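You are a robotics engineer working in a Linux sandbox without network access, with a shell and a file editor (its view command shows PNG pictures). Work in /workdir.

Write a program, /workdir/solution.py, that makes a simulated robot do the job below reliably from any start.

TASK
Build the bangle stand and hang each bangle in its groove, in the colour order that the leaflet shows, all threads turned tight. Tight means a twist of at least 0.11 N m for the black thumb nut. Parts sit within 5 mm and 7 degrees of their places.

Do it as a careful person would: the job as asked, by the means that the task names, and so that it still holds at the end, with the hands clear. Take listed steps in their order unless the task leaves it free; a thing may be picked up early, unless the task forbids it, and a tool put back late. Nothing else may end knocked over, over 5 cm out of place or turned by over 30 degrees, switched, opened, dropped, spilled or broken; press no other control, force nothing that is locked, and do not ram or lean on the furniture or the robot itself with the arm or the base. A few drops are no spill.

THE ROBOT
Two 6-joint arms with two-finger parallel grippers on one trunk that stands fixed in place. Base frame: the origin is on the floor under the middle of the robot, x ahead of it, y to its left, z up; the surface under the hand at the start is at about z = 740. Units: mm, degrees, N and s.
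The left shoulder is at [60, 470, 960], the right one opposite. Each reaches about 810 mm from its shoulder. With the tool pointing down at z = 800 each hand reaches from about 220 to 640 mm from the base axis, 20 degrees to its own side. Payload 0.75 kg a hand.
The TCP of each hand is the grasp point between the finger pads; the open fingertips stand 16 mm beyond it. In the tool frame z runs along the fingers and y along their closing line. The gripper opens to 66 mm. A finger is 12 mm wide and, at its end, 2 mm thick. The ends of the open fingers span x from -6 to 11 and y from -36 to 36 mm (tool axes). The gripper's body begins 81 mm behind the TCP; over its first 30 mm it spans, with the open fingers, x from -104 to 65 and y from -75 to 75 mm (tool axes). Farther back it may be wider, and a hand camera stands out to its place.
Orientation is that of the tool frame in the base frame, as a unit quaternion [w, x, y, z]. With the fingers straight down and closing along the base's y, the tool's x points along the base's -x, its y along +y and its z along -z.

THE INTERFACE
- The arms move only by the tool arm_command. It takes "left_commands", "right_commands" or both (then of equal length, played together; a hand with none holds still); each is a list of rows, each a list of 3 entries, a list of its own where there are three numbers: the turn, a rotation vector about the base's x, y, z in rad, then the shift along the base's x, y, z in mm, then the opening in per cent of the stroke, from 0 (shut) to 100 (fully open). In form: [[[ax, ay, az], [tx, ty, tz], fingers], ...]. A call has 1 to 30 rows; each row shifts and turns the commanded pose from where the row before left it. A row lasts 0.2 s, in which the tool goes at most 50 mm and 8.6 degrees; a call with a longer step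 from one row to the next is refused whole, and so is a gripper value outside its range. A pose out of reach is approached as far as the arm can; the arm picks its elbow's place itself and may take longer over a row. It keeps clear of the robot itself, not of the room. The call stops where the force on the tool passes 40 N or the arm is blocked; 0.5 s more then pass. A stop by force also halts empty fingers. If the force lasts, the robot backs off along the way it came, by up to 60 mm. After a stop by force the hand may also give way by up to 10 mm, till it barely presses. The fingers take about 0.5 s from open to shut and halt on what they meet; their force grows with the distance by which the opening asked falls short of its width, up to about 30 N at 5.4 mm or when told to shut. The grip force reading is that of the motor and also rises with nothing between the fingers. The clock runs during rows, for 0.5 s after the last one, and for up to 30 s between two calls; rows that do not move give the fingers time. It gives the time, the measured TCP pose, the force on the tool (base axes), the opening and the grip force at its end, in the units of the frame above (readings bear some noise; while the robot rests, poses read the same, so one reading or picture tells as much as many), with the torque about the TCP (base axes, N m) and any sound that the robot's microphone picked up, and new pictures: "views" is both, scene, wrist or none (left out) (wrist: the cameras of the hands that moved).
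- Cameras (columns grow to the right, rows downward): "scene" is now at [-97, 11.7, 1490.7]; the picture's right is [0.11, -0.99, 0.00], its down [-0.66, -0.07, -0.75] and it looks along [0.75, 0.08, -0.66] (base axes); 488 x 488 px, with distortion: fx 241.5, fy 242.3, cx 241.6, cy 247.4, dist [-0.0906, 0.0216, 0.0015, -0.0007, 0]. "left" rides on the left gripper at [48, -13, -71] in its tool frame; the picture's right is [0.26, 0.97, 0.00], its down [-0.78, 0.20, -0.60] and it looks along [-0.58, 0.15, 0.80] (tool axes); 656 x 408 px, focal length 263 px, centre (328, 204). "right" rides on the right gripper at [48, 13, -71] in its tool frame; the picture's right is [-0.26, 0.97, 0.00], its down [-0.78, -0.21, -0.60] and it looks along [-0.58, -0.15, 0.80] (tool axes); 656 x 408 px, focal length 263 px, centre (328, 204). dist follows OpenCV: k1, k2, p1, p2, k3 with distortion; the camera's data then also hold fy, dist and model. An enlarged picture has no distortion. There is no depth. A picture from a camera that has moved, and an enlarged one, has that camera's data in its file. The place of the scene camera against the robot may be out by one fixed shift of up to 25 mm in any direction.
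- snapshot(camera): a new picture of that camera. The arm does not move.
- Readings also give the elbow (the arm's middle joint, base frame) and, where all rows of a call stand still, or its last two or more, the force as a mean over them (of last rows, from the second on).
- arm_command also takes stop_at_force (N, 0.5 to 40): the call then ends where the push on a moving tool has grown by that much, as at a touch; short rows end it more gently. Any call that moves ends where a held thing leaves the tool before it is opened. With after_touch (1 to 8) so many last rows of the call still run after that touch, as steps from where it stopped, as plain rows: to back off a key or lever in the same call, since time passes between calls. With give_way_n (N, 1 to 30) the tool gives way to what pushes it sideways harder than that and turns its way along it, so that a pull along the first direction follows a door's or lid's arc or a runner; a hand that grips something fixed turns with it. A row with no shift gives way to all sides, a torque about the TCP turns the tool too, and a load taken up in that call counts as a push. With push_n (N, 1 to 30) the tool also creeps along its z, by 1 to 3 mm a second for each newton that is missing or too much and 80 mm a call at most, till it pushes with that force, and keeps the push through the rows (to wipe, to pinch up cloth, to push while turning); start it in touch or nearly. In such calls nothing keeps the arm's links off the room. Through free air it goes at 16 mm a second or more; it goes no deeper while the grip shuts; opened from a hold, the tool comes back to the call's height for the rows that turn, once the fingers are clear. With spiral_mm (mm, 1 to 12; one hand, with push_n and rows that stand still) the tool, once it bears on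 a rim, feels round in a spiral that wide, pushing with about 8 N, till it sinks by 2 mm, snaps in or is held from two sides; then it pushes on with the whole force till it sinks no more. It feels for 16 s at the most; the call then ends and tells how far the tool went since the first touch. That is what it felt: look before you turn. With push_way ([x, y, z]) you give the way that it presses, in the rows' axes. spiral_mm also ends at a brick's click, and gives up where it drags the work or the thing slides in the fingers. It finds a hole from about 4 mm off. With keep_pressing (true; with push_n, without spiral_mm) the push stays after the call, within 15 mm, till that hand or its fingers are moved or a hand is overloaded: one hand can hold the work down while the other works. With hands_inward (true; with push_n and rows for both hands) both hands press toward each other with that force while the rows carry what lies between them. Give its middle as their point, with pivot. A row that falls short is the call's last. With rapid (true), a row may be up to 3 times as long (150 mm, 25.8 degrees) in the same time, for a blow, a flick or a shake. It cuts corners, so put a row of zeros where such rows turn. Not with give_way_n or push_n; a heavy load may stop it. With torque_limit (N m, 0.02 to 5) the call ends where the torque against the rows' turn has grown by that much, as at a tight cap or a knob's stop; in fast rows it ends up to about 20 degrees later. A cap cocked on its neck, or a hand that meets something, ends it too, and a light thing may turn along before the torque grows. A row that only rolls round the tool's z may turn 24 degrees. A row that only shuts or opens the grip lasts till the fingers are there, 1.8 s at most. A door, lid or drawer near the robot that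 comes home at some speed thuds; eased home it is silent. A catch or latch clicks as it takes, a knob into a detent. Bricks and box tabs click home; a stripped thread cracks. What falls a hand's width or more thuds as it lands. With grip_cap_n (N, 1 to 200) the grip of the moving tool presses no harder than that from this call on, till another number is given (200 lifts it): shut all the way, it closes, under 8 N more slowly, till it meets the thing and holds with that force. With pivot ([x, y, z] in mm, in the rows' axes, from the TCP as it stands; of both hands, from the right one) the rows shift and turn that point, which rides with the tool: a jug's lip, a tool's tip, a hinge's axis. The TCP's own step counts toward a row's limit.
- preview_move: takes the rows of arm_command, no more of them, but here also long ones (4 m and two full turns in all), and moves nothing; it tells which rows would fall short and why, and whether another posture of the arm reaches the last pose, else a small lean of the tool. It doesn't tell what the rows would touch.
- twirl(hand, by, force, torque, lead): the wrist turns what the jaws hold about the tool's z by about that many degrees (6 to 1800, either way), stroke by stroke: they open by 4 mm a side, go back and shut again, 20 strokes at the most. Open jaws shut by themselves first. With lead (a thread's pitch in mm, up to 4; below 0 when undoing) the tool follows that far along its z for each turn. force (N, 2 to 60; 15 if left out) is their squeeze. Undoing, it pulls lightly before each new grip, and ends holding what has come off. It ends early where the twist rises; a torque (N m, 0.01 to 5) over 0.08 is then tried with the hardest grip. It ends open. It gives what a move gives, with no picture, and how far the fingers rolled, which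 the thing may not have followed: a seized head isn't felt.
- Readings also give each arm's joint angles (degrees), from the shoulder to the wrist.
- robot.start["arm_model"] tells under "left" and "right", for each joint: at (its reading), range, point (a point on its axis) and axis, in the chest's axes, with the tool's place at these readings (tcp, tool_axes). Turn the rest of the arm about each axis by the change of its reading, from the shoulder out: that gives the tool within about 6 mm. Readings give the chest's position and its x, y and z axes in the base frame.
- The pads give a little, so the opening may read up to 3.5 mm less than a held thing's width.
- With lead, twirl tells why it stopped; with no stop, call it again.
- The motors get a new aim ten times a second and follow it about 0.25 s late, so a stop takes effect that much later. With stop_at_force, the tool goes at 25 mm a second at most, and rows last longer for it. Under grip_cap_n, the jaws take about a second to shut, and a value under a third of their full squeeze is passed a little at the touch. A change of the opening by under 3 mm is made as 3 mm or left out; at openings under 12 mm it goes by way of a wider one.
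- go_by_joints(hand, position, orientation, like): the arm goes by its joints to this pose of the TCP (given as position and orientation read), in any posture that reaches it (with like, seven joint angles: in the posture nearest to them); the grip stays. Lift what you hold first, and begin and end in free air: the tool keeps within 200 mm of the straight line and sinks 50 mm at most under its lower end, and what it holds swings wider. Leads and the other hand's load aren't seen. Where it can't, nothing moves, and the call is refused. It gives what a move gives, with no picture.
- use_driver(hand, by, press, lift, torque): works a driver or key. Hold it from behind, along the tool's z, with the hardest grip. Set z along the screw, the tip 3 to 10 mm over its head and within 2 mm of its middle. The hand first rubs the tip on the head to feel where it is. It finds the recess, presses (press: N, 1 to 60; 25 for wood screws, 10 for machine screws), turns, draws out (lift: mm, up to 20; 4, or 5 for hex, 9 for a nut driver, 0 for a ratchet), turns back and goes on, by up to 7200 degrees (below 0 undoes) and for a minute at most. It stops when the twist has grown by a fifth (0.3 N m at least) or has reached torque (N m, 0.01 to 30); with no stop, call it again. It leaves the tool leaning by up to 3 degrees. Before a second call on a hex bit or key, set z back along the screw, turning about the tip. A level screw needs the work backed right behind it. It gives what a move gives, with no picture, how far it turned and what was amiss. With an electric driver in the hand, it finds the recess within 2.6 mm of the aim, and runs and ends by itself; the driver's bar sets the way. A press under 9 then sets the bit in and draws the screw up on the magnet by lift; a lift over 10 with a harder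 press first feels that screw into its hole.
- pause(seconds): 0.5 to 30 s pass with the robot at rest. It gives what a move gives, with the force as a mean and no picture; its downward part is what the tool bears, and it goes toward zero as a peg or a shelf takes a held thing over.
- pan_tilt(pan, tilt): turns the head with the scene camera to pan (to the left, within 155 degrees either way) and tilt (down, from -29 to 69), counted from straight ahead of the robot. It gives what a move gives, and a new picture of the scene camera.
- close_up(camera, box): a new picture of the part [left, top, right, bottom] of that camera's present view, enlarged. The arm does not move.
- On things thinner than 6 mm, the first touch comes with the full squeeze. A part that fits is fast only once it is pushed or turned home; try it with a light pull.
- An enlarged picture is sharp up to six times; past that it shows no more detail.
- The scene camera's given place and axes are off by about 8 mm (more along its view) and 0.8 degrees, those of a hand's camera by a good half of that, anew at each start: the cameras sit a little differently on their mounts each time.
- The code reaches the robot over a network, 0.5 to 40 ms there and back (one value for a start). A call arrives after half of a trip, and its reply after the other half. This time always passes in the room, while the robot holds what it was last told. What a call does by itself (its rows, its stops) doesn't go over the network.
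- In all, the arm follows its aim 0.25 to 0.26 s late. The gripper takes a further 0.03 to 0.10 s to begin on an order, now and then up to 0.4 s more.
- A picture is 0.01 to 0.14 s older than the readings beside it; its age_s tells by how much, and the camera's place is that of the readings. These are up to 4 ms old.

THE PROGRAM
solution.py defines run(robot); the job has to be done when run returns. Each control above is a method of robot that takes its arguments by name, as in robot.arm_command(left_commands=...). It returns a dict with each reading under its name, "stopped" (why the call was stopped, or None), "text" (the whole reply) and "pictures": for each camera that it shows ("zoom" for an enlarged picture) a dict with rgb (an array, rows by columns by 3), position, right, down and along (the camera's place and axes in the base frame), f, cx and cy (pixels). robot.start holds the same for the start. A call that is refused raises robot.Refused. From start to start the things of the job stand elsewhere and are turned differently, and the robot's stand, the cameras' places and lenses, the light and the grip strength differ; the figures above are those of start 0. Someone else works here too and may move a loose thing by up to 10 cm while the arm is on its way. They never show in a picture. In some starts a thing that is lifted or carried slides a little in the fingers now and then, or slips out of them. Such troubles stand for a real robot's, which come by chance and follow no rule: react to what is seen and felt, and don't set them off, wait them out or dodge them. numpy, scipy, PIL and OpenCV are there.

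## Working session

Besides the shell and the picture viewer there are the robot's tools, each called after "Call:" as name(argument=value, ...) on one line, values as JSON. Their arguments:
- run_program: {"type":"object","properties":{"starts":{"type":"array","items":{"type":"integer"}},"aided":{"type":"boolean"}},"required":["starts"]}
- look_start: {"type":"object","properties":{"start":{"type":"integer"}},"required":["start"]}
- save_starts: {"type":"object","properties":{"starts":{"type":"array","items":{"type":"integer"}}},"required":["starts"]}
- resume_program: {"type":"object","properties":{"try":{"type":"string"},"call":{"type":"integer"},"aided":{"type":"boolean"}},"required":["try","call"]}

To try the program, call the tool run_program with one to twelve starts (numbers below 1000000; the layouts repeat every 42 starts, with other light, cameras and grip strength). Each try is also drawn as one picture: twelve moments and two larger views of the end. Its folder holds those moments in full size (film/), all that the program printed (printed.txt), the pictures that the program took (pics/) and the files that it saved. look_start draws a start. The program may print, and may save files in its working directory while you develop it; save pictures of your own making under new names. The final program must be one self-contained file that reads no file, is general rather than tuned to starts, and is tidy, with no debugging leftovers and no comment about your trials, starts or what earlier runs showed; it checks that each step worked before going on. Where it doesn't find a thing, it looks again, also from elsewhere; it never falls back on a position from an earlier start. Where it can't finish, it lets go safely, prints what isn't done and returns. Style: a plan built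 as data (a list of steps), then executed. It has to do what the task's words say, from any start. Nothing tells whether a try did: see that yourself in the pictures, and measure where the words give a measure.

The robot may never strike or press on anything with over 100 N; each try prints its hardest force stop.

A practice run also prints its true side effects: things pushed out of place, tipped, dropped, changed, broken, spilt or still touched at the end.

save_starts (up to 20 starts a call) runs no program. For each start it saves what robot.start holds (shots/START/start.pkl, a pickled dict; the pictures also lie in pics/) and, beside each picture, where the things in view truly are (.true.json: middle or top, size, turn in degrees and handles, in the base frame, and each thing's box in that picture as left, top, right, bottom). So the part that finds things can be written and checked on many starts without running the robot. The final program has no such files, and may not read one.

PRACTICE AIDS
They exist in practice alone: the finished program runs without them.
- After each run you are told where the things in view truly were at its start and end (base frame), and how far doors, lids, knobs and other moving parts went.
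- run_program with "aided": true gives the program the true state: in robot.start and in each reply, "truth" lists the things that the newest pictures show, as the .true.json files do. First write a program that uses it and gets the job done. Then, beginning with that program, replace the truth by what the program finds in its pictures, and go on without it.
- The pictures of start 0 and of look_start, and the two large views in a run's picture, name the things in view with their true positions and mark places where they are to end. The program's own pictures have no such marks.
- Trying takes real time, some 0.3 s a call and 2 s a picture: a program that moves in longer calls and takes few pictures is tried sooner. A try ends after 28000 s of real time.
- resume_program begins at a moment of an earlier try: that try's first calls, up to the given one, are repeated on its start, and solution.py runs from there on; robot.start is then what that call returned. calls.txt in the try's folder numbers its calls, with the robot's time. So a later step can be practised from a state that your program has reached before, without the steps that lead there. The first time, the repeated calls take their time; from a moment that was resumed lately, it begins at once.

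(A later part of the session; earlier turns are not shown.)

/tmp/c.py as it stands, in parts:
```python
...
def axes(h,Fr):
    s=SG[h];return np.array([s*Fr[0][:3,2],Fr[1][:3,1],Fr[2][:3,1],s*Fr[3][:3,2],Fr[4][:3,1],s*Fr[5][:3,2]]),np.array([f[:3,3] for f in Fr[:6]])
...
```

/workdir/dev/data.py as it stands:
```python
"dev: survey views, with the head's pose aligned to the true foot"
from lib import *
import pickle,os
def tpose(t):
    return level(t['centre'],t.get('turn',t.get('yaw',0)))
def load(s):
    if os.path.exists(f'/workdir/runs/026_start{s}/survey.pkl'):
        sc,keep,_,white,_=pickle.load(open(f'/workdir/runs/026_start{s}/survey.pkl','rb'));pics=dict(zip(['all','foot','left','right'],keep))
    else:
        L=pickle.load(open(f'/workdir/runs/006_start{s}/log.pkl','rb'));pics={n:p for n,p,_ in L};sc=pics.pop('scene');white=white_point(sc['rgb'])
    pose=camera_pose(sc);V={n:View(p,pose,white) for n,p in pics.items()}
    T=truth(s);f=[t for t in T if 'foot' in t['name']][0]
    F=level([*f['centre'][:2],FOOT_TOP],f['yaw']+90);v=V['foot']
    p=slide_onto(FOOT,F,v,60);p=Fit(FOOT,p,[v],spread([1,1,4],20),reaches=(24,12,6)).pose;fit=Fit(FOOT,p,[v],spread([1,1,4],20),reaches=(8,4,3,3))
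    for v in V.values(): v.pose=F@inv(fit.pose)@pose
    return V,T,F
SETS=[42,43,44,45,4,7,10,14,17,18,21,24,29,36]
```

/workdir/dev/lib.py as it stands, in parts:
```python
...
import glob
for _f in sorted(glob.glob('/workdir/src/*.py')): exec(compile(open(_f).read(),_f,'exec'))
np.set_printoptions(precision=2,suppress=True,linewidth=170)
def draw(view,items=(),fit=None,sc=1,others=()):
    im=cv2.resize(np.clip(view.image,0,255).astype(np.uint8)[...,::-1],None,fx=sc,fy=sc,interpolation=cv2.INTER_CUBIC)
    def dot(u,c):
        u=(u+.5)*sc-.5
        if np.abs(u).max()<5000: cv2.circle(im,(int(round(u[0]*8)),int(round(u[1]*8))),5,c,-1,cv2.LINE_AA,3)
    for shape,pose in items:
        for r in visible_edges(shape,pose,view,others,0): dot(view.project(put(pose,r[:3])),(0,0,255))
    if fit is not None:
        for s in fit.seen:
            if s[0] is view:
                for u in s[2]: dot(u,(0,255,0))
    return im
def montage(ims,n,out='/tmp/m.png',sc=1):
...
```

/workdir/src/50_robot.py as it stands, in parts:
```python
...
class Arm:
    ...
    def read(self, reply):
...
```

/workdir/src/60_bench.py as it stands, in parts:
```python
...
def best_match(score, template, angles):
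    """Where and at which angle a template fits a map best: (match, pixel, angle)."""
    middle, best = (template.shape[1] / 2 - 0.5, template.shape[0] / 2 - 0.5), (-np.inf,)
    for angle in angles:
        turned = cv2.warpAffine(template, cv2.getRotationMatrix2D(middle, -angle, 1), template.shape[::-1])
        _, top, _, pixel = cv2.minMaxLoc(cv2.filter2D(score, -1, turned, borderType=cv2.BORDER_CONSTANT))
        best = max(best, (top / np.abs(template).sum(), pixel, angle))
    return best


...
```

View /tmp/m.png

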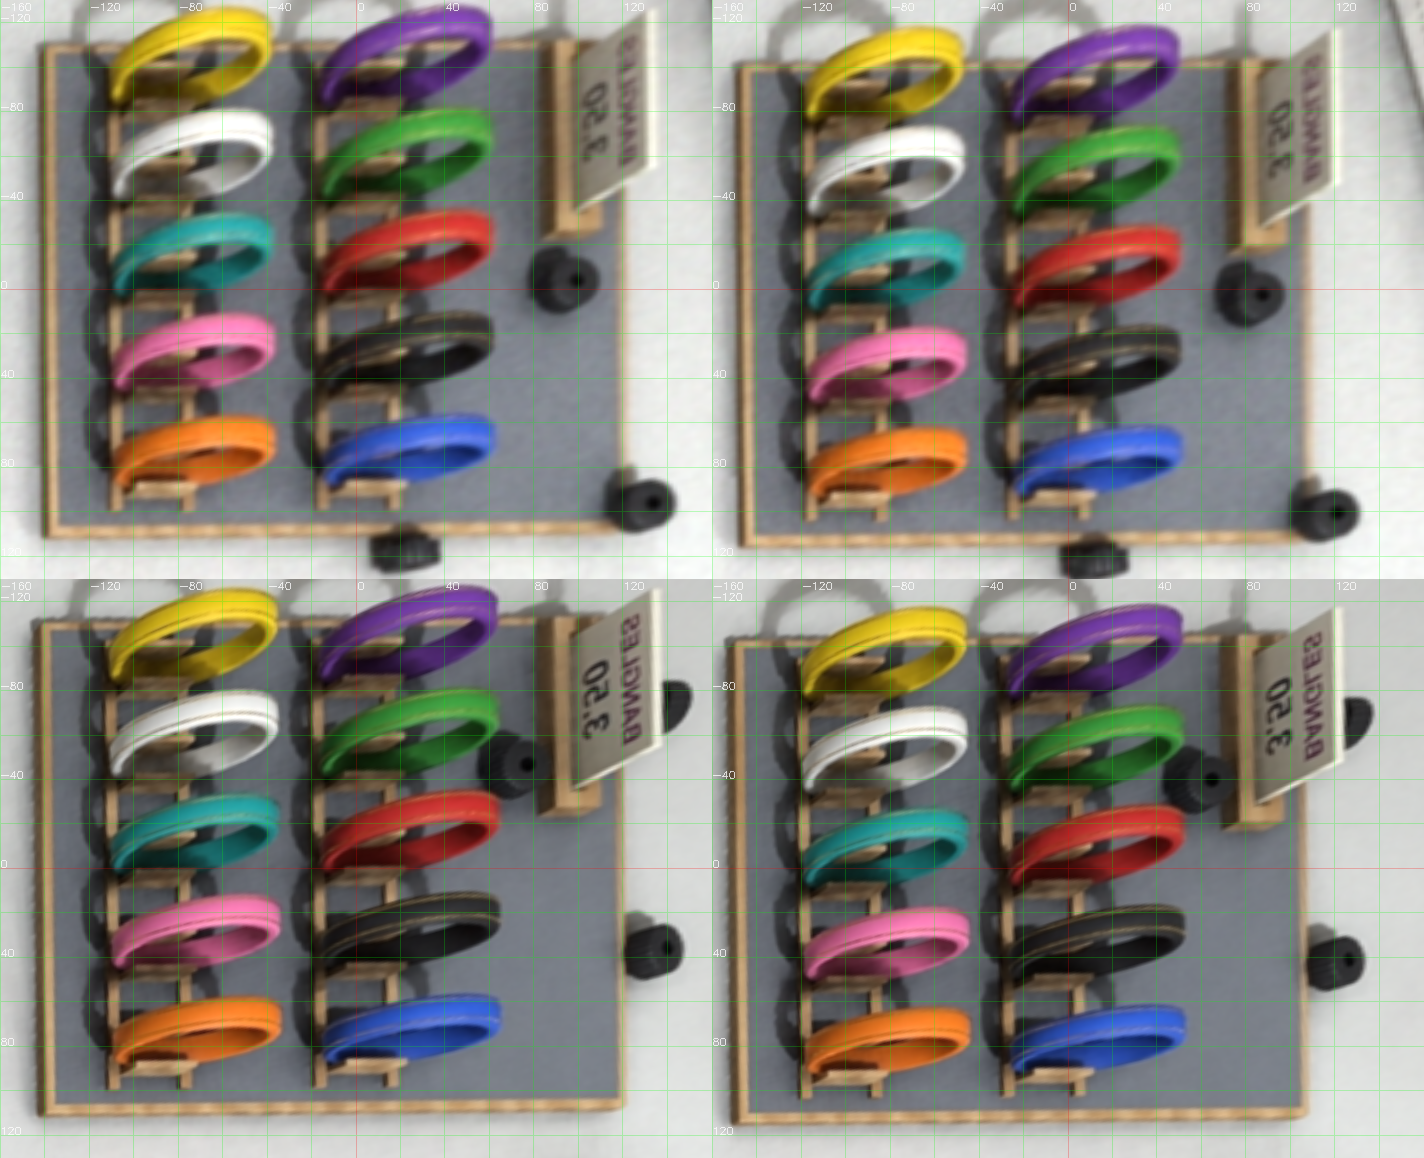

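```bash
cd /workdir; grep -l "46\.[0-9]" runs/*/printed.txt; for d in runs/024_start{1,2,4} runs/025_start0; do echo == $d; head -c 1800 $d/printed.txt; done
```

```text
runs/016_start0/printed.txt
runs/017_start0/printed.txt
runs/020_start0/printed.txt
== runs/024_start1
jump 3.6 [-0.47 -2.6   6.84] [ 0.13  1.14 -0.85 -0.25  0.01  0.6 ] [' 549.0 mm and 0.0 degrees; n', ' 573.0 mm and 0.0 degrees; n', ' 838.0 mm and 0.0 degrees; n'] 
rapid 7.3 [-1.17 -0.2   2.14] [ 0.3   1.47 -1.55 -0.3   1.04  0.6 ] [' 549.0 mm and 0.0 degrees; n', ' 574.0 mm and 0.0 degrees; n', ' 839.0 mm and 0.0 degrees; n'] 
rapid 11.3 [-2.47  0.1   2.54] [ 0.1   1.66 -1.75 -0.3   0.93  0.5 ] [' 548.0 mm and 0.0 degrees; n', ' 573.0 mm and 0.0 degrees; n', ' 838.0 mm and 0.0 degrees; n'] 
rapid 15.3 [-2.37  0.3   2.34] [ 0.1   1.66 -1.75 -0.3   1.04  0.4 ] [' 548.0 mm and 0.0 degrees; n', ' 573.0 mm and 0.0 degrees; n', ' 838.0 mm and 0.0 degrees; n'] 
rapid 19.4 [-2.17 -1.    2.74] [ 0.1   1.37 -1.25 -0.09  0.43  0.3 ] [' 547.0 mm and 0.0 degrees; n', ' 573.0 mm and 0.0 degrees; n', ' 837.0 mm and 0.0 degrees; n'] 
rapid 23.3 [-2.37 -0.6   3.24] [ 0.1   1.76 -1.85 -0.2   1.04  0.4 ] [' 547.0 mm and 0.0 degrees; n', ' 573.0 mm and 0.0 degrees; n', ' 836.0 mm and 0.0 degrees; n'] 
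rapid 27.2 [-1.97 -0.9   2.94] [ 0.2   1.86 -2.15 -0.2   1.24  0.2 ] [' 547.0 mm and 0.0 degrees; n', ' 572.0 mm and 0.0 degrees; n', ' 836.0 mm and 0.0 degrees; n'] 
tail 35.0 [-0.77 -2.2   2.84] [ 0.3   1.76 -1.95 -0.09  0.93  0.2 ] [' 547.0 mm and 0.0 degrees; n', ' 573.0 mm and 0.0 degrees; n', ' 838.0 mm and 0.0 degrees; n'] 
tail 42.5 [-0.87 -1.6   4.24] [ 0.2   1.46 -1.05  0.01  0.23 -0.  ] [' 547.0 mm and 0.0 degrees; n', ' 572.0 mm and 0.0 degrees; n', ' 838.0 mm and 0.0 degrees; n'] 
tail 50.4 [-0.87 -1.7   3.04] [ 0.1   1.76 -1.95  0.31  0.93 -0.4 ] [' 547.0 mm and 0.0 degrees; n', ' 573.0 mm and 0.0 degrees; n', ' 838.0 mm and 0.0 degrees; n'] 
tail 58.2 [-0.77 -2.6   3.94] [ 0.3   1.86 -1.85 -0.09  0.73  0.1 ] [' 547.0 mm and 0.0 degrees; n', ' 572.0 mm and 0.0 degrees; n', ' 8== runs/024_start2
jump 4.0 [-1.57 -1.5   7.24] [ 0.03  1.04 -0.55 -0.25 -0.08  0.7 ] [' 550.0 mm and 0.0 degrees; n', ' 573.0 mm and 0.0 degrees; n', ' 839.0 mm and 0.0 degrees; n'] 
Traceback (most recent call last):
  File "/workdir/dev/exp.py", line 7, in run
    try: main(rb)
         ~~~~^^^^
  File "solution.py", line 32, in main
    for i in range(5): R.move(shift(z=80)@at(-50),at(-50),free=False);st('line')
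                       ~~~~~~^^^^^^^^^^^^^^^^^^^^^^^^^^^^^^^^^^^^^^^^
  File "/workdir/src/50_robot.py", line 219, in move
    stopped = self.send(self.rows_along(self.path_through(poses, step, turn_step)), free)
                                        ~~~~~~~~~~~~~~~~~^^^^^^^^^^^^^^^^^^^^^^^^
  File "/workdir/src/50_robot.py", line 202, in path_through
    raise Trouble(f"the {self.hand} arm cannot reach {pose[:3, 3].round()}")
lib.Trouble: the right arm cannot reach [ 397.   40. 1042.]
== runs/024_start4
jump 3.4 [-3.87 -0.5   7.44] [-0.27  1.04 -0.55 -0.15 -0.29  0.5 ] [' 549.0 mm and 0.0 degrees; n', ' 573.0 mm and 0.0 degrees; n', ' 838.0 mm and 0.0 degrees; n'] 
v 4.8 [ 86.88 -87.89   0.  ] [-0.29 -0.65  0.45  0.2   0.   -0.49] [' 450.0 mm and 0.0 degrees; n', ' 474.0 mm and 0.0 degrees; n', ' 714.0 mm and 0.0 degrees; n'] 
t: 9.8
left_position: [290.6, 439.2, 1058.9]
left_orientation: [-0.004, 0.0, 1.0, -0.001]
left_contact_force: [1.7, -0.1, 0.8]
left_mean force: [1.66, -0.82, 0.82]
left_moment: [0.01, 0.03, 0.02]
left_width: 65.9
left_gripper_force: 0.0
left_joint angles: [7.6, -23.7, 0.0, 113.6, 0.1, 90.5, 7.5]
left_elbow: [-6.1, 478.9, 1259.3]
right_position: [347.2, -100.3, 947.8]
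right_orientation: [-0.004, -0.424, 0.906, -0.004]
right_contact_force: [1.3, 2.3, -0.8]
right_mean force: [0.61, 1.29, -0.51]
right_moment: [0.0, -0.03, -0.03]
right_width: 0.0
right_gripper_force: 18.9
right_joint angles: [52.2, 24.1, 0.0, 77.7, -0.1, 78.8, 1.9]
right_elbow: [169.3, -330.0, 1209.1]
chest position: [0.0, -0.0, 960.0]
chest axes: [[1.0, 0.0, 0.0], [0.0, 1.0, 0.0], [0.0, 0.0, 1.0]]
head pan, tilt: [9.0, 39.8]
fingers rolled: 0.0
strokes: 0
stopped: the jaws are shut, and hold nothing
twirl 9.8 [ 84.88 -91.09   1.  ] [-0.29 -0.15 -0.05  0.1  -0.4   0.01] [' 450.0 mm and 0.0 degrees; n', ' 474.0 mm and 0.0 degrees; n', ' 714.0 mm and 0.0 degrees; n'] fingers rolled: 0.0 | strokes: 0 | stopped: the jaws are shut, and hold nothing
t: 11.8
left_position: [290.5, 439.2, 1058.8]
left_orientation: [-0.004, 0.0, 1.0, -0.001]
left_contact_force: [1.7, -1.2, 0.3]
left_mean force: [1.48, -0.49, 0.92]
left_moment: [0.02, -0.01, 0.04]
left_width: 65.9
left_gripper_force: 0.1
left_joint angles: [7.5, -23.7, 0.0, 113.7, 0.1, 90.5, 7.5]
left_elbow: [-6.1, 478.9, 1259.3]
right_position== runs/025_start0
at [-0.09 -0.3  -9.88] 45.2 [ 2.5  4.7 -0.8] [-0.07, -0.01, 0.02] 33.9 0.1 [0.07 0.2 ] 
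mark a call 257
shut 10 [ -0.47   0.18 -11.38] 45.0 [4.8 6.2 0.9] [-0.07, 0.07, -0.01] 21.0 8.7 [-0.13  0.2 ] 
   [ -0.28  -0.93 -11.51] 35.2 [ 3.5  4.6 -0.3] [-0.01, 0.12, 0.09] 21.0 8.7 [-0.5  0.7] 
   [ -0.04   0.06 -11.6 ] 25.3 [ 3.8  6.1 -1.2] [-0.01, 0.08, 0.13] 20.7 8.1 [-0.15  0.68] 
   [  0.32  -0.11 -11.84] 5.0 [ 3.4  4.8 -0.1] [-0.07, 0.04, 0.09] 21.0 10.0 [-0.14  0.44] 
   [ -1.34   0.05 -11.18] -14.5 [-2.2 -5.8  0.3] [0.03, 0.06, 0.13] 20.7 9.1 [-0.35  0.93] 
   [ -0.94   1.41 -10.21] -44.6 [-2.8 -5.9 -0.7] [0.03, 0.05, 0.06] 21.0 9.7 [-0.14  0.68] 
shut 10 [ 0.02  0.39 -7.8 ] 45.0 [-4.9 -5.8 -1.8] [-0.01, -0.04, -0.01] 21.0 8.1 [ 0.04 -0.09] 
   [  2.1    1.26 -12.42] 34.9 [4.1 5.2 1.5] [-0.03, 0.04, 0.11] 21.0 9.0 [-0.39  0.46] 
   [  2.16   1.44 -12.46] 24.8 [4.3 4.6 0.4] [0.04, 0.07, 0.14] 20.7 9.0 [-0.24  0.24] 
   [  2.33   0.93 -12.7 ] 5.3 [3.3 5.9 0.1] [-0.04, 0.05, 0.1] 21.0 9.0 [-0.54  1.1 ] 
   [  0.14   0.01 -12.96] -14.7 [-1.2 -4.2  0.3] [0.01, 0.03, 0.09] 20.7 8.1 [-0.55  1.09] 
   [ -0.36   0.77 -12.61] -44.8 [-2.6 -6.8 -0.9] [0.08, 0.08, 0.13] 21.3 9.5 [0.06 0.24] 
shut 20 [ 1.86 -0.77 -5.66] 45.3 [-4.6 -5.6  0. ] [0.12, -0.08, -0.05] 20.7 17.3 [0.09 0.05] 
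   [ 3.64  1.14 -6.57] 35.0 [3.2 4.3 3.7] [-0.06, 0.02, 0.12] 20.7 17.0 [-0.33  0.24] 
   [ 3.61  1.74 -7.09] 25.1 [1.8 3.2 4.2] [-0.06, 0.05, 0.12] 20.4 16.2 [-0.38  0.72] 
   [ 4.11  1.2  -7.73] 5.5 [2.4 4.6 2.9] [-0.04, 0.06, 0.2] 20.7 17.2 [-0.68  1.18] 
   [ 3.    0.31 -7.97] -14.7 [-2.4 -3.3  2. ] [0.04, 0.02, 0.12] 20.4 16.4 [0.11 0.67] 
   [ 3.03 -1.56 -8.05] -44.9 [-1.5 -5.6  2.9] [0.05, 0.06, 0.17] 20.7 17.5 [0.03 0.62] 
shut 200 [ 1.81  0.98 -9.18] 44.9 [-1.1 -0.5  2.9] [0.1, 0.03, 0.02] 20.
```

```bash
cd /workdir; for d in runs/016_start0 runs/017_start0 runs/020_start0; do echo == $d; grep -n -B3 -A14 "46\.[0-9]" $d/printed.txt | cut -c1-170 | head -32; done
```

```text
== runs/016_start0
20-[-0.13 -0.22  0.63  0.18 -0.28 -0.16] [-0.84  2.58 -1.72]
21-[ 0.17  0.18 -0.17 -0.32 -0.08  0.44] [-0.2  -1.09 -0.84]
22-miss [ 1.05 -0.33  1.12] [ 0.06 -0.01 -0.07]
23:[-2.5  1.9  0.5] width 46.8
24-goal [444.44 100.26 764.  ] 27.811433702947298
25-[445.23 100.84 763.24] 13.724156163785317 [-2.2  4.2  2. ] [-0.01, -0.35, -0.53] 47.4
26-[444.04  98.97 763.28] 26.29167020044366 [-2.6  3.1  3.2] [0.23, -0.27, -0.65] 48.0
27:   foot [446.6   94.99 763.96] 20.835889092604376 1.0
28-miss [-3.02  1.74 -2.32] [-0.06 -0.16  0.12]
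29:[-2.2  2.1  6.3] width 46.5
30-goal [427.91  87.88 763.97] -9.16406621977748
31:[445.2   95.13 764.11] 7.293645122254671 [ 3.1 -2.2 -3.3] [0.06, -0.12, 0.46] 46.8
32-[438.5   94.43 764.15] -7.310764922563032 [ 1.9 -0.2 -4.1] [-0.02, -0.12, 0.58] 47.1
33-   foot [440.18  96.48 764.58] -5.983209989781727 0.8523809523809524
34-Traceback (most recent call last):
35-  File "<frozen runpy>", line 203, in _run_module_as_main
36-  File "<frozen runpy>", line 88, in _run_code
39-  File "/workdir/dev/exp.py", line 7, in run
40-    try: main(rb)
41-         ~~~~^^^^
42-  File "solution.py", line 16, in main
43-    G=tool_pose([site,0,-7],-90,tilt)@shift(-2.7,0,-16);L.grip(gap);L.move(shift(z=60)@b.foot@G,shift(z=18)@b.foot@G);L.settle(shift(z=14)@b.foot@G,within=1.5,turn_wit
44-                                                                    ~~~~~~^^^^^^^^^^^^^^^^^^^^^^^^^^^^^^^^^^^^^^^^^^^
45-  File "/workdir/src/50_robot.py", line 219, in move
== runs/017_start0
5-   rel goal [-0.2   2.17 49.35] [-0.65 -0.1  -0.8 ]
6-    0.8181818181818182 95
7-True
8:rel [ 1.01 -0.08 46.18] [-0.53  0.44 -0.18]
9-rel [-0.99 -2.01 36.71] [-0.49 -0.18  0.27]
10-   [1.1 0.3 0.8]
11-rel [-0.63 -2.32 26.97] [-0.43 -0.19  0.13]
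12-   [-0.3 -0.1  2.3]
13-rel [ 0.87 -4.59 25.9 ] [-1.25 -0.7   0.  ]
14-   [-1.2  2.1 10.7]
15-rel [-0.28 -2.45  8.54] [-0.78 -0.43  0.16]
16-   [-0.7  0.8  4.4]
17-rel [ 0.01 -3.29  1.19] [-0.8  -0.43  0.08]
18-   [-2.1  0.6  5.4]
19-c in hand change [-0.1  -0.92  2.26] [ 3.77 -0.24  0.07]
20-   rel goal [-0.1  -4.18  3.46] [ 2.97 -0.66  0.17]
21-    0.8787878787878788 80
22-Traceback (most recent call last):
== runs/020_start0
21-right_moment: [-0.02, 0.0, -0.01]
22-right_width: 20.4
23-right_gripper_force: 29.7
24:right_joint angles: [58.7, 48.7, 0.0, 55.3, 1.9, 46.4, -9.5]
25-right_elbow: [198.0, -244.0, 1112.9]
26-right joints allow a turn about the tool's z of: [180.0, -160.0]
27-the right tool went since the first touch: [0.6, 0.9, -1.7]
28-chest position: [-0.1, -0.0, 959.8]
29-chest axes: [[1.0, 0.0, 0.0001], [0.0, 1.0, 0.0], [-0.0001, 0.0, 1.0]]
30-head pan, tilt: [6.1, 41.5]
31-still [ 5.3   1.27 -0.53] [ 0.67 -1.35  1.37] [-1.8 -3.6  7.8] [-0.01, 0.01, -0.04] 20.4 
32-mark on call 156
33-turn [ 4.26 -3.34 -0.54] [  1.01  -0.48 -39.68] [-1.  -4.4  6. ] [0.03, 0.03, 0.06] 20.4 
34-open [ -0.48  -3.13 -13.3 ] [  0.28   1.21 -40.23] [-2.4 -5.   0.3] [0.0, -0.01, 0.03] 34.2 
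```

```bash
cd /workdir; mkdir -p old; cp -r src old/src_v1; cp dev/lib.py old/lib_v1.py
cat > src/10_geometry.py <<'E'
"""Builds the bangle stand and hangs the bangles, by sight, with two soft arms."""

from collections import namedtuple
from functools import cached_property, lru_cache
from itertools import combinations, product

import cv2
import numpy as np
from scipy import ndimage
from scipy.linalg import block_diag
from scipy.spatial.transform import Rotation

# ---------------------------------------------------------------- geometry

EX, EY, EZ = np.eye(3)
IDENTITY = np.eye(4)
rad, deg, norm = np.radians, np.degrees, np.linalg.norm


class Trouble(Exception):
    """A step did not work out."""


def rot(vector):
    return Rotation.from_rotvec(vector).as_matrix()


def rotvec(matrix):
    return Rotation.from_matrix(matrix[:3, :3]).as_rotvec()


def frame(turn=None, place=None):
    out = IDENTITY.copy()
    if turn is not None:
        out[:3, :3] = turn
    if place is not None:
        out[:3, 3] = place
    return out


def spin(axis, angle):
    """The matrix that turns about a coordinate axis (0, 1 or 2)."""
    out, i, j = IDENTITY[:3, :3].copy(), (axis + 1) % 3, (axis + 2) % 3
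    out[i, i] = out[j, j] = np.cos(angle)
    out[j, i] = np.sin(angle)
    out[i, j] = -out[j, i]
    return out


def shift(x=0.0, y=0.0, z=0.0):
    return frame(None, [x, y, z])


def turned(x=0.0, y=0.0, z=0.0):
    return frame(spin(2, rad(z)) @ spin(1, rad(y)) @ spin(0, rad(x)))


def level(place, yaw=0.0):
    return frame(spin(2, rad(yaw)), place)


def tool_pose(place, yaw=0.0, tilt=0.0):
    """Fingers down, camera facing yaw, the fingers then swung that way by tilt."""
    return frame(spin(2, rad(yaw)) @ spin(1, np.pi - rad(tilt)), place)


def inv(pose):
    return frame(pose[:3, :3].T, -pose[:3, :3].T @ pose[:3, 3])


def put(pose, points):
    return np.asarray(points, float) @ pose[:3, :3].T + pose[:3, 3]


def unit(vectors):
    vectors = np.asarray(vectors, float)
    return vectors / np.maximum(norm(vectors, axis=-1, keepdims=True), 1e-12)


def yaw_of(vector):
    return deg(np.arctan2(vector[1], vector[0]))


def heading(yaw):
    return np.array([np.cos(rad(yaw)), np.sin(rad(yaw)), 0.0])


def wrap(angle):
    return (angle + 180) % 360 - 180


def angle_between(a, b):
    return deg(np.arccos(np.clip(unit(a) @ unit(b), -1, 1)))


def turn_about(point, vector):
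    turn = rot(vector)
    return frame(turn, point - turn @ point)


def twist(motion, point):
    """A rigid motion as its rotation vector and the shift of one point."""
    return np.r_[rotvec(motion), put(motion, point) - point]


def apart(a, b):
    """How far two poses are from each other, in mm and in degrees."""
    return norm(a[:3, 3] - b[:3, 3]), deg(norm(rotvec(a @ inv(b))))


def blend(a, b, share):
    return frame(rot(share * rotvec(b @ inv(a))) @ a[:3, :3], a[:3, 3] + share * (b[:3, 3] - a[:3, 3]))


def spread(turn, move, axes=IDENTITY):
    """The covariance of a twist, from deviations in degrees and mm along the axes of a frame."""
    deviations = np.r_[rad(np.broadcast_to(turn, 3)), np.broadcast_to(move, 3)]
    root = np.kron(np.eye(2), axes[:3, :3]) * deviations
    return root @ root.T


def first(item):
    return item[0]
E
cat > src/25_solids.py <<'E'


# ------------------------------------------------------------------ solids

# How an edge looks: the outline of a material, a crease in it, or the lip of a dark hole.
OUTLINE, CREASE, LIP = range(3)
GRAIN = 7.0      # the spacing of the surface points by which clearance is judged


def edge_rows(points, along, outward, kind):
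    count = len(points)
    return np.c_[points, np.broadcast_to(along, (count, 3)), np.broadcast_to(outward, (count, 3)),
                 np.broadcast_to(kind, count)]


def stations(start, end, step):
    count = max(2, int(norm(np.subtract(end, start)) / step))
    return start + np.subtract(end, start) * ((np.arange(count) + 0.5) / count)[:, None]


def facing_edges(rows, eye):
    """Of rows [point, along, normal, normal], the edges that can be seen, as outlines or creases."""
    sight = unit(eye - rows[:, :3])
    one, two = (sight * rows[:, 6:9]).sum(1), (sight * rows[:, 9:12]).sum(1)
    low, high = np.minimum(one, two), np.maximum(one, two)
    keep = (high > 0.04) & ((low < 0) | (low > 0.12))
    return edge_rows(rows[:, :3], rows[:, 3:6], rows[:, 6:9] + rows[:, 9:12], np.where(low > 0, CREASE, OUTLINE))[keep]


def slab(start, way, limit):
    """The stretch of lines start + t * way for which all their components stay under the limit."""
    way = np.where(np.abs(way) < 1e-9, 1e-9, way)
    t = (limit - start) / way
    return np.where(way < 0, t, 0).max(-1).clip(0), np.where(way > 0, t, 1).min(-1).clip(None, 1)


def convex_mask(pixels, size):
    corners = cv2.convexHull(np.round(np.clip(pixels, -3000, 3000) * 8).astype(np.int32))
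    return cv2.fillConvexPoly(np.zeros(size[::-1], np.uint8), corners, 1, shift=3)


class Block:
    """A solid between two level rectangles, each given as (x from, x to, y from, y to, z)."""

    FACES = [(0, 1, 2, 3), (4, 5, 6, 7)] + [(i, (i + 1) % 4, (i + 1) % 4 + 4, i + 4) for i in range(4)]

    def __init__(self, bottom, top, step=3.0, open_ends=()):
        self.step, self.open_ends = step, open_ends
        self.corners = np.array([[r[i], r[j], r[4]] for r in (bottom, top)
                                 for i, j in ((0, 2), (1, 2), (1, 3), (0, 3))], float)
        self.quads = quads = self.corners[np.array(self.FACES)]
        normals = unit(np.cross(quads[:, 2] - quads[:, 0], quads[:, 3] - quads[:, 1]))
        self.normals = normals * np.sign(((quads.mean(1) - self.corners.mean(0)) * normals).sum(1))[:, None]
        self.limits = (self.normals * quads[:, 0]).sum(1)

    @cached_property
    def rows(self):
        rows = []
        for a, b in combinations(range(6), 2):
            ends = self.corners[sorted(set(self.FACES[a]) & set(self.FACES[b]))]
            if len(ends) and a not in self.open_ends:
                points = stations(*ends, self.step)
                rows.append(np.c_[points, np.tile(np.r_[unit(ends[1] - ends[0]), self.normals[a], self.normals[b]],
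                                                  (len(points), 1))])
        return np.vstack(rows)

    @cached_property
    def points(self):
        """Points on the faces; on broad faces, only along their sides."""
        faces = []
        for a, b, c, d in self.quads:
            counts = [int(norm(side) / GRAIN) + 2 for side in (b - a, d - a)]
            grid = np.linspace(np.linspace(a, b, counts[0]), np.linspace(d, c, counts[0]), counts[1])
            faces += [grid[[0, -1]], grid[:, [0, -1]]] if min(counts) > 12 else [grid]
        return np.unique(np.vstack([face.reshape(-1, 3) for face in faces]).round(1), axis=0)

    def edges(self, eye):
        return facing_edges(self.rows, eye)

    def hides(self, points, ends, grow=-0.15):
        enter, leave = slab(points @ self.normals.T, (ends - points) @ self.normals.T, self.limits + grow)
        return leave > enter

    def gap(self, points):
        return (self.normals @ points.T - self.limits[:, None]).max(0)

    def mask(self, project, size):
        return convex_mask(project(self.corners), size)


def box(length, width, low, high, step=3.0, x=0.0, y=0.0):
    sides = (x - length / 2, x + length / 2, y - width / 2, y + width / 2)
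    return Block(sides + (low,), sides + (high,), step)


class Tube:
    """A cylinder along one coordinate axis, with or without a bore. rims tells which ends show as edges."""

    def __init__(self, radius, low, high, bore=0.0, axis=2, step=3.0, rims=(-1, 1)):
        self.radius, self.low, self.high, self.bore, self.step = radius, low, high, bore, step
        self.axis, self.index = np.eye(3)[axis], axis
        out = self.spokes(step)
        self.rows = np.vstack([np.zeros((0, 12))] + [
            np.c_[r * out + z * self.axis, np.cross(self.axis, out), sign * out, np.tile(end * self.axis, (len(out), 1))]
            for r, sign in ((radius, 1), (bore, -1)) for z, end in ((low, -1), (high, 1)) if r and end in rims])
        self.corners = np.vstack([radius * out + z * self.axis for z in (low, high)])
        self.points = np.vstack([r * self.spokes(GRAIN) + z * self.axis for r in (radius, bore or radius / 2)
                                 for z in np.linspace(low, high, int((high - low) / GRAIN) + 2 if r == radius else 2)])

    def spokes(self, step):
        angles = np.linspace(0, 2 * np.pi, max(12, int(2 * np.pi * self.radius / step)), endpoint=False)
        return np.roll(np.c_[0 * angles, np.cos(angles), np.sin(angles)], self.index, 1)

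    def flat(self, vectors):
        return vectors * (1 - self.axis)

    def edges(self, eye):
        rows, toward = [facing_edges(self.rows, eye)], self.flat(eye)
        if norm(toward) > 1.05 * self.radius:
            line = stations(self.low * self.axis, self.high * self.axis, self.step)
            for side in (-1, 1):
                out = spin(self.index, side * np.arccos(self.radius / norm(toward))) @ unit(toward)
                rows.append(edge_rows(line + self.radius * out, self.axis, out, OUTLINE))
        rows = np.vstack(rows)
        return rows[~self.hides(rows[:, :3], eye)] if self.bore else rows

    def hides(self, points, ends, grow=-0.15):
        both, way = np.array([self.axis, -self.axis]).T, ends - points
        enter, leave = slab(points @ both, way @ both, np.array([self.high, -self.low]) + grow)
        start, way = self.flat(points), self.flat(way)
        square = np.maximum((way ** 2).sum(-1), 1e-9)
        middle = -(start * way).sum(-1) / square
        nearest = norm(start + middle[..., None] * way, axis=-1)
        outer, inner = (np.sqrt(np.maximum(r ** 2 - nearest ** 2, 0) / square)
                        for r in (self.radius + grow, max(self.bore - grow, 0) * (self.bore > 0)))
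        enter, leave = np.maximum(enter, middle - outer), np.minimum(leave, middle + outer)
        return (leave > enter) & ((enter < middle - inner) | (leave > middle + inner))

    def gap(self, points):
        along, out = points @ self.axis, norm(self.flat(points), axis=-1)
        return np.max([along - self.high, self.low - along, out - self.radius,
                       self.bore - out if self.bore else out - self.radius], axis=0)

    def mask(self, project, size):
        mask = convex_mask(project(self.corners), size)
        if self.bore:
            near, far = (convex_mask(project(self.bore * self.spokes(self.step) + z * self.axis), size)
                         for z in (self.low, self.high))
            mask &= 1 - (near & far)
        return mask


def hole_lips(centre, width, step=3.0):
    rows = []
    for (along, across), side in product(((EX, EY), (EY, EX)), (-1, 1)):
        middle = np.array(centre) + side * across * width / 2
        rows.append(edge_rows(stations(middle - 0.4 * width * along, middle + 0.4 * width * along, step),
                              along, -side * across, LIP))
    return np.vstack(rows)


# Solids of one material. hue is the colour direction in which it stands out, if it has one;
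# marks gives further edges for a place of the eye.
Skin = namedtuple("Skin", "solids material hue marks", defaults=(None, None))


class Shape:
    """A body made of skins. hull is a plainer form of it, by which it hides and touches other things."""

    def __init__(self, *skins, hull=None):
        self.skins = skins
        self.solids = [solid for skin in skins for solid in skin.solids] or hull
        self.hull = hull or self.solids
        self.corners = np.vstack([solid.corners for solid in self.hull])
        self.middle = (self.corners.min(0) + self.corners.max(0)) / 2
        self.radius = norm(self.corners - self.middle, axis=1).max()

    @cached_property
    def points(self):
        return np.vstack([solid.points for solid in self.solids])

    def edges(self, skin, eye):
        """The edges of one skin that the body itself does not hide."""
        groups = [solid.edges(eye) for solid in skin.solids]
        rows = np.vstack(groups)
        points, keep = rows[:, :3] + 0.4 * unit(eye - rows[:, :3]), np.ones(len(rows), bool)
        for solid in self.solids:
            own = np.repeat([solid is owner for owner in skin.solids], [len(group) for group in groups])
            keep &= own | ~solid.hides(points, eye)
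        return np.vstack([rows[keep]] + ([skin.marks(eye)] if skin.marks else []))

    def hides(self, points, ends, grow=-0.15):
        return np.any([solid.hides(points, ends, grow) for solid in self.hull], axis=0)

    def gap(self, points):
        return min(solid.gap(points).min() for solid in self.hull)


def mask_of(solids, pose, project, size):
    return np.bitwise_or.reduce([solid.mask(lambda points: project(put(pose, points)), size) for solid in solids])
E
cat > src/30_vision.py <<'E'


# ------------------------------------------------------------------ vision

EXACT = spread(1e-3, 1e-2)


def camera_pose(picture):
    u, _, vt = np.linalg.svd(np.array([picture["right"], picture["down"], picture["along"]]).T)
    return frame(u @ vt, picture["position"])


def white_point(rgb):
    pixels = rgb[::4, ::4].reshape(-1, 3).astype(float)
    light = pixels.mean(1)
    plain = (light > 90) & (pixels.max(1) < 250) & (np.ptp(pixels, axis=1) < 0.25 * light)
    return np.median(pixels[plain] / light[plain, None], axis=0) if plain.sum() > 100 else np.ones(3)


def sample(image, pixels):
    grid = pixels.reshape(pixels.shape[0], -1, 2).astype(np.float32)
    out = cv2.remap(image, grid[..., 0], grid[..., 1], cv2.INTER_LINEAR, borderMode=cv2.BORDER_REPLICATE)
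    return out.reshape(pixels.shape[:-1] + image.shape[2:])


def plane_points(pose, half, step):
    """A grid on the x-y plane of a frame, with its rows along y."""
    x, y = np.meshgrid(*(np.arange(-int(h / step), int(h / step) + 1) * step for h in np.broadcast_to(half, 2)))
    return put(pose, np.stack([x, y, 0 * x], -1))


class View:
    """A picture without distortion, white balanced. slack is the covariance of its camera's pose."""

    def __init__(self, picture, pose, white):
        self.pose, self.f, self.slack = pose, picture["f"], EXACT
        self.centre = np.array([picture["cx"], picture["cy"]]) - 0.5
        self.image = cv2.GaussianBlur((picture["rgb"] / white).astype(np.float32), (0, 0), 0.7)
        self.size = np.array(self.image.shape[1::-1])
        self.blind = np.zeros(self.image.shape[:2], np.uint8)

    @property
    def eye(self):
        return self.pose[:3, 3]

    def depth(self, points):
        return (np.asarray(points) - self.eye) @ self.pose[:3, 2]

    def project(self, points):
        local = put(inv(self.pose), points)
        return self.centre + self.f * local[..., :2] / np.maximum(local[..., 2:], 1e-3)

    def rays(self, pixels):
        flat = (np.asarray(pixels, float) - self.centre) / self.f
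        return np.concatenate([flat, np.ones(flat.shape[:-1] + (1,))], -1) @ self.pose[:3, :3].T

    def onto(self, points, height):
        """Where the lines of sight through these points cross a level plane."""
        rays = points - self.eye
        return self.eye + rays * (height - self.eye[2]) / np.minimum(rays[..., 2:], -1)

    def shows(self, pixels, margin=3):
        inside = ((pixels >= margin) & (pixels <= self.size - 1 - margin)).all(-1)
        index = np.clip(np.round(pixels), 0, self.size - 1).astype(int)
        return inside & (self.blind[index[..., 1], index[..., 0]] == 0)

    def cover(self, shape, pose, grow):
        """Mark as blind what a shape hides."""
        columns, rows = np.meshgrid(np.arange(1.5, self.size[0], 4), np.arange(1.5, self.size[1], 4))
        ends = put(inv(pose), self.eye + 3000 * self.rays(np.stack([columns, rows], -1)))
        hidden = shape.hides(ends, put(inv(pose), self.eye), grow).astype(np.uint8)
        self.blind |= cv2.resize(hidden, tuple(self.size), interpolation=cv2.INTER_NEAREST)

    def plan(self, pose, half, step):
        """The picture as it falls on the x-y plane of a frame, and where it is valid."""
        pixels = self.project(plane_points(pose, half, step))
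        return sample(self.image, pixels), self.shows(pixels)

    def overlaps(self, shape, pose, other, place):
        """Whether two shapes may overlap in this view."""
        rays = [put(pose, shape.middle) - self.eye, put(place, other.middle) - self.eye]
        spans = [np.arcsin(min(1.0, body.radius / norm(ray))) for body, ray in zip((shape, other), rays)]
        return angle_between(*rays) < deg(sum(spans))


def edge_peaks(view, skin, points, along, outward, kind, reach):
    """For each model edge point, the picture edge found along its normal within reach pixels."""
    pixel = view.project(points)
    tangent = unit(view.project(points + 0.1 * along) - pixel)
    normal = tangent[:, ::-1] * [-1, 1]
    normal *= np.where(((view.project(points + 0.1 * outward) - pixel) * normal).sum(1) < 0, -1, 1)[:, None]
    step = 0.5 if reach <= 6 else 1.0
    offsets = np.arange(-reach - 4, reach + 4.01, step)
    grid = (pixel[:, None, None] + offsets[None, :, None, None] * normal[:, None, None]
            + np.array([-1.5, 0, 1.5])[None, None, :, None] * tangent[:, None, None])
    colour = sample(view.image, grid).mean(2)

    def beside(values, pixels):
        return np.roll(values, -int(pixels / step), axis=1)

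    drop = beside(colour, -1) - beside(colour, 1)
    inner, outer, matter = beside(colour, -3), beside(colour, 3), skin.material(colour)
    own, other = beside(matter, -3), beside(matter, 3)
    if skin.hue is None:
        outline, differs = 0.5 * norm(drop, axis=-1), ~other | (norm(outer - inner, axis=-1) > 30)
    else:
        outline, differs = drop @ skin.hue, outer @ skin.hue < inner @ skin.hue - 0.4 * np.abs(inner @ skin.hue)
    kind = kind[:, None]
    strength = np.choose(kind, [outline, 0.5 * np.abs(drop.mean(-1)), 0.5 * drop.mean(-1)])
    fits = own & np.choose(kind, [differs, other, outer.mean(-1) < 0.75 * inner.mean(-1)])
    peak = (strength >= beside(strength, step)) & (strength > beside(strength, -step)) & (strength > 3)
    score = np.where(peak & fits & (np.abs(offsets) <= reach),
                     np.minimum(strength, 25) * np.exp(-0.5 * (offsets / reach) ** 2), 0)
    row, best = np.arange(len(points)), score.argmax(1)
    before, here, after = (strength[row, best + i] for i in (-1, 0, 1))
    fine = np.clip(0.5 * (before - after) / np.minimum(before - 2 * here + after, -1e-6), -1, 1)
    found = pixel + (offsets[best] + step * fine)[:, None] * normal
    return found, normal, (score[row, best] > 0) & view.shows(found)


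def visible_edges(shape, skin, pose, view, others, margin):
    rows = shape.edges(skin, put(inv(pose), view.eye))
    points = put(pose, rows[:, :3])
    keep = (view.depth(points) > 20) & view.shows(view.project(points), -margin)
    rows, points = rows[keep], points[keep]
    keep, sight = np.ones(len(rows), bool), unit(points - view.eye)
    for other, place in others:
        if view.overlaps(shape, pose, other, place):
            back = inv(place)
            keep &= ~other.hides(put(back, points - 2 * sight), put(back, view.eye), 0.7)
            if other.skins and other.skins[0].material is skin.material:
                for solid in other.skins[0].solids:
                    before = solid.hides(put(back, points), put(back, points + 600 * sight))
                    rows[before & (rows[:, 9] == OUTLINE), 9] = CREASE
    return rows[keep]


class Guess:
    """A shape at a supposed pose. doubt is the covariance of its twist about a point.

    After a match, share tells how much of its visible outline was found, and count at how many edge points.
    """

    def __init__(self, shape, pose, doubt, about=None):
        self.shape, self.start, self.doubt, self.motion = shape, pose, doubt, IDENTITY
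        self.about = pose[:3, 3] if about is None else about
        self.share, self.count, self.info = 0.0, 0, None

    @property
    def pose(self):
        return self.motion @ self.start

    def fit(self, views, others=(), reaches=(12, 6, 3, 2)):
        match([self], views, others, reaches)
        return self


def traces(guesses, view, drift, others, reach):
    """The picture edges near those of the guessed shapes; reach is in units of at least a pixel and half a mm."""
    for number, guess in enumerate(guesses):
        pose = drift @ guess.pose
        grain = np.clip(view.f / max(view.depth(put(pose, guess.shape.middle)), 50) / 2, 1, 3)
        pixels = max(3, round(reach * grain))
        around = [(shape, drift @ place)
                  for shape, place in list(others) + [(g.shape, g.pose) for g in guesses if g is not guess]]
        for skin in guess.shape.skins:
            rows = visible_edges(guess.shape, skin, pose, view, around, pixels - 6)
            if len(rows):
                turn, kind = pose[:3, :3].T, rows[:, 9].astype(int)
                found, normal, good = edge_peaks(view, skin, put(pose, rows[:, :3]), rows[:, 3:6] @ turn,
                                                 rows[:, 6:9] @ turn, kind, pixels)
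                yield number, rows[good, :3], kind[good], found[good], normal[good] / grain, (kind == OUTLINE).sum()


def match(guesses, views, others=(), reaches=(12, 6, 3, 2)):
    """Move the guesses, and the views within their slack, till the shapes' edges lie on those in the pictures.

    others are (shape, pose) pairs that may be in the way.
    """
    drifts = [Guess(None, IDENTITY, view.slack, guesses[0].about) for view in views]
    unknowns = guesses + drifts
    prior = block_diag(*[np.linalg.inv(unknown.doubt) for unknown in unknowns])
    for reach in reaches:
        seen = [(index, view, trace) for index, (view, drift) in enumerate(zip(views, drifts), len(guesses))
                for trace in traces(guesses, view, drift.motion, others, reach)]
        for step in range(5):
            scale, tally = max(0.5, 0.5 * reach * 0.6 ** step), np.zeros((len(guesses), 3), int)
            centres = [put(unknown.motion, unknown.about) for unknown in unknowns]
            info = np.zeros_like(prior)
            push = -prior @ np.concatenate([twist(unknown.motion, unknown.about) for unknown in unknowns])
            for index, view, (number, points, kind, found, normal, outlines) in seen:
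                points = put(unknowns[index].motion @ guesses[number].pose, points)
                local = put(inv(view.pose), points)
                miss = ((found - view.project(points)) * normal).sum(1)
                slope = np.c_[normal, -(normal * local[:, :2]).sum(1) / local[:, 2]] * view.f / local[:, 2:]
                slope = slope @ view.pose[:3, :3].T
                slope = np.hstack([np.c_[np.cross(points - centres[i], slope), slope] for i in (number, index)])
                weight = np.where(kind == LIP, 0.3, 1) / (1 + (miss / scale) ** 2) ** 2 / max(1, scale) ** 2
                used = np.r_[6 * number:6 * number + 6, 6 * index:6 * index + 6]
                info[np.ix_(used, used)] += slope.T @ (slope * weight[:, None])
                push[used] += slope.T @ (weight * miss)
                close = np.abs(miss) < 1.5
                tally[number] += close.sum(), (close & (kind == OUTLINE)).sum(), outlines
            changes = np.linalg.solve(info + prior, push).reshape(-1, 6)
            for unknown, centre, change in zip(unknowns, centres, changes):
                unknown.motion = frame(None, change[3:]) @ turn_about(centre, change[:3]) @ unknown.motion
    for number, (guess, (count, hits, outlines)) in enumerate(zip(guesses, tally)):
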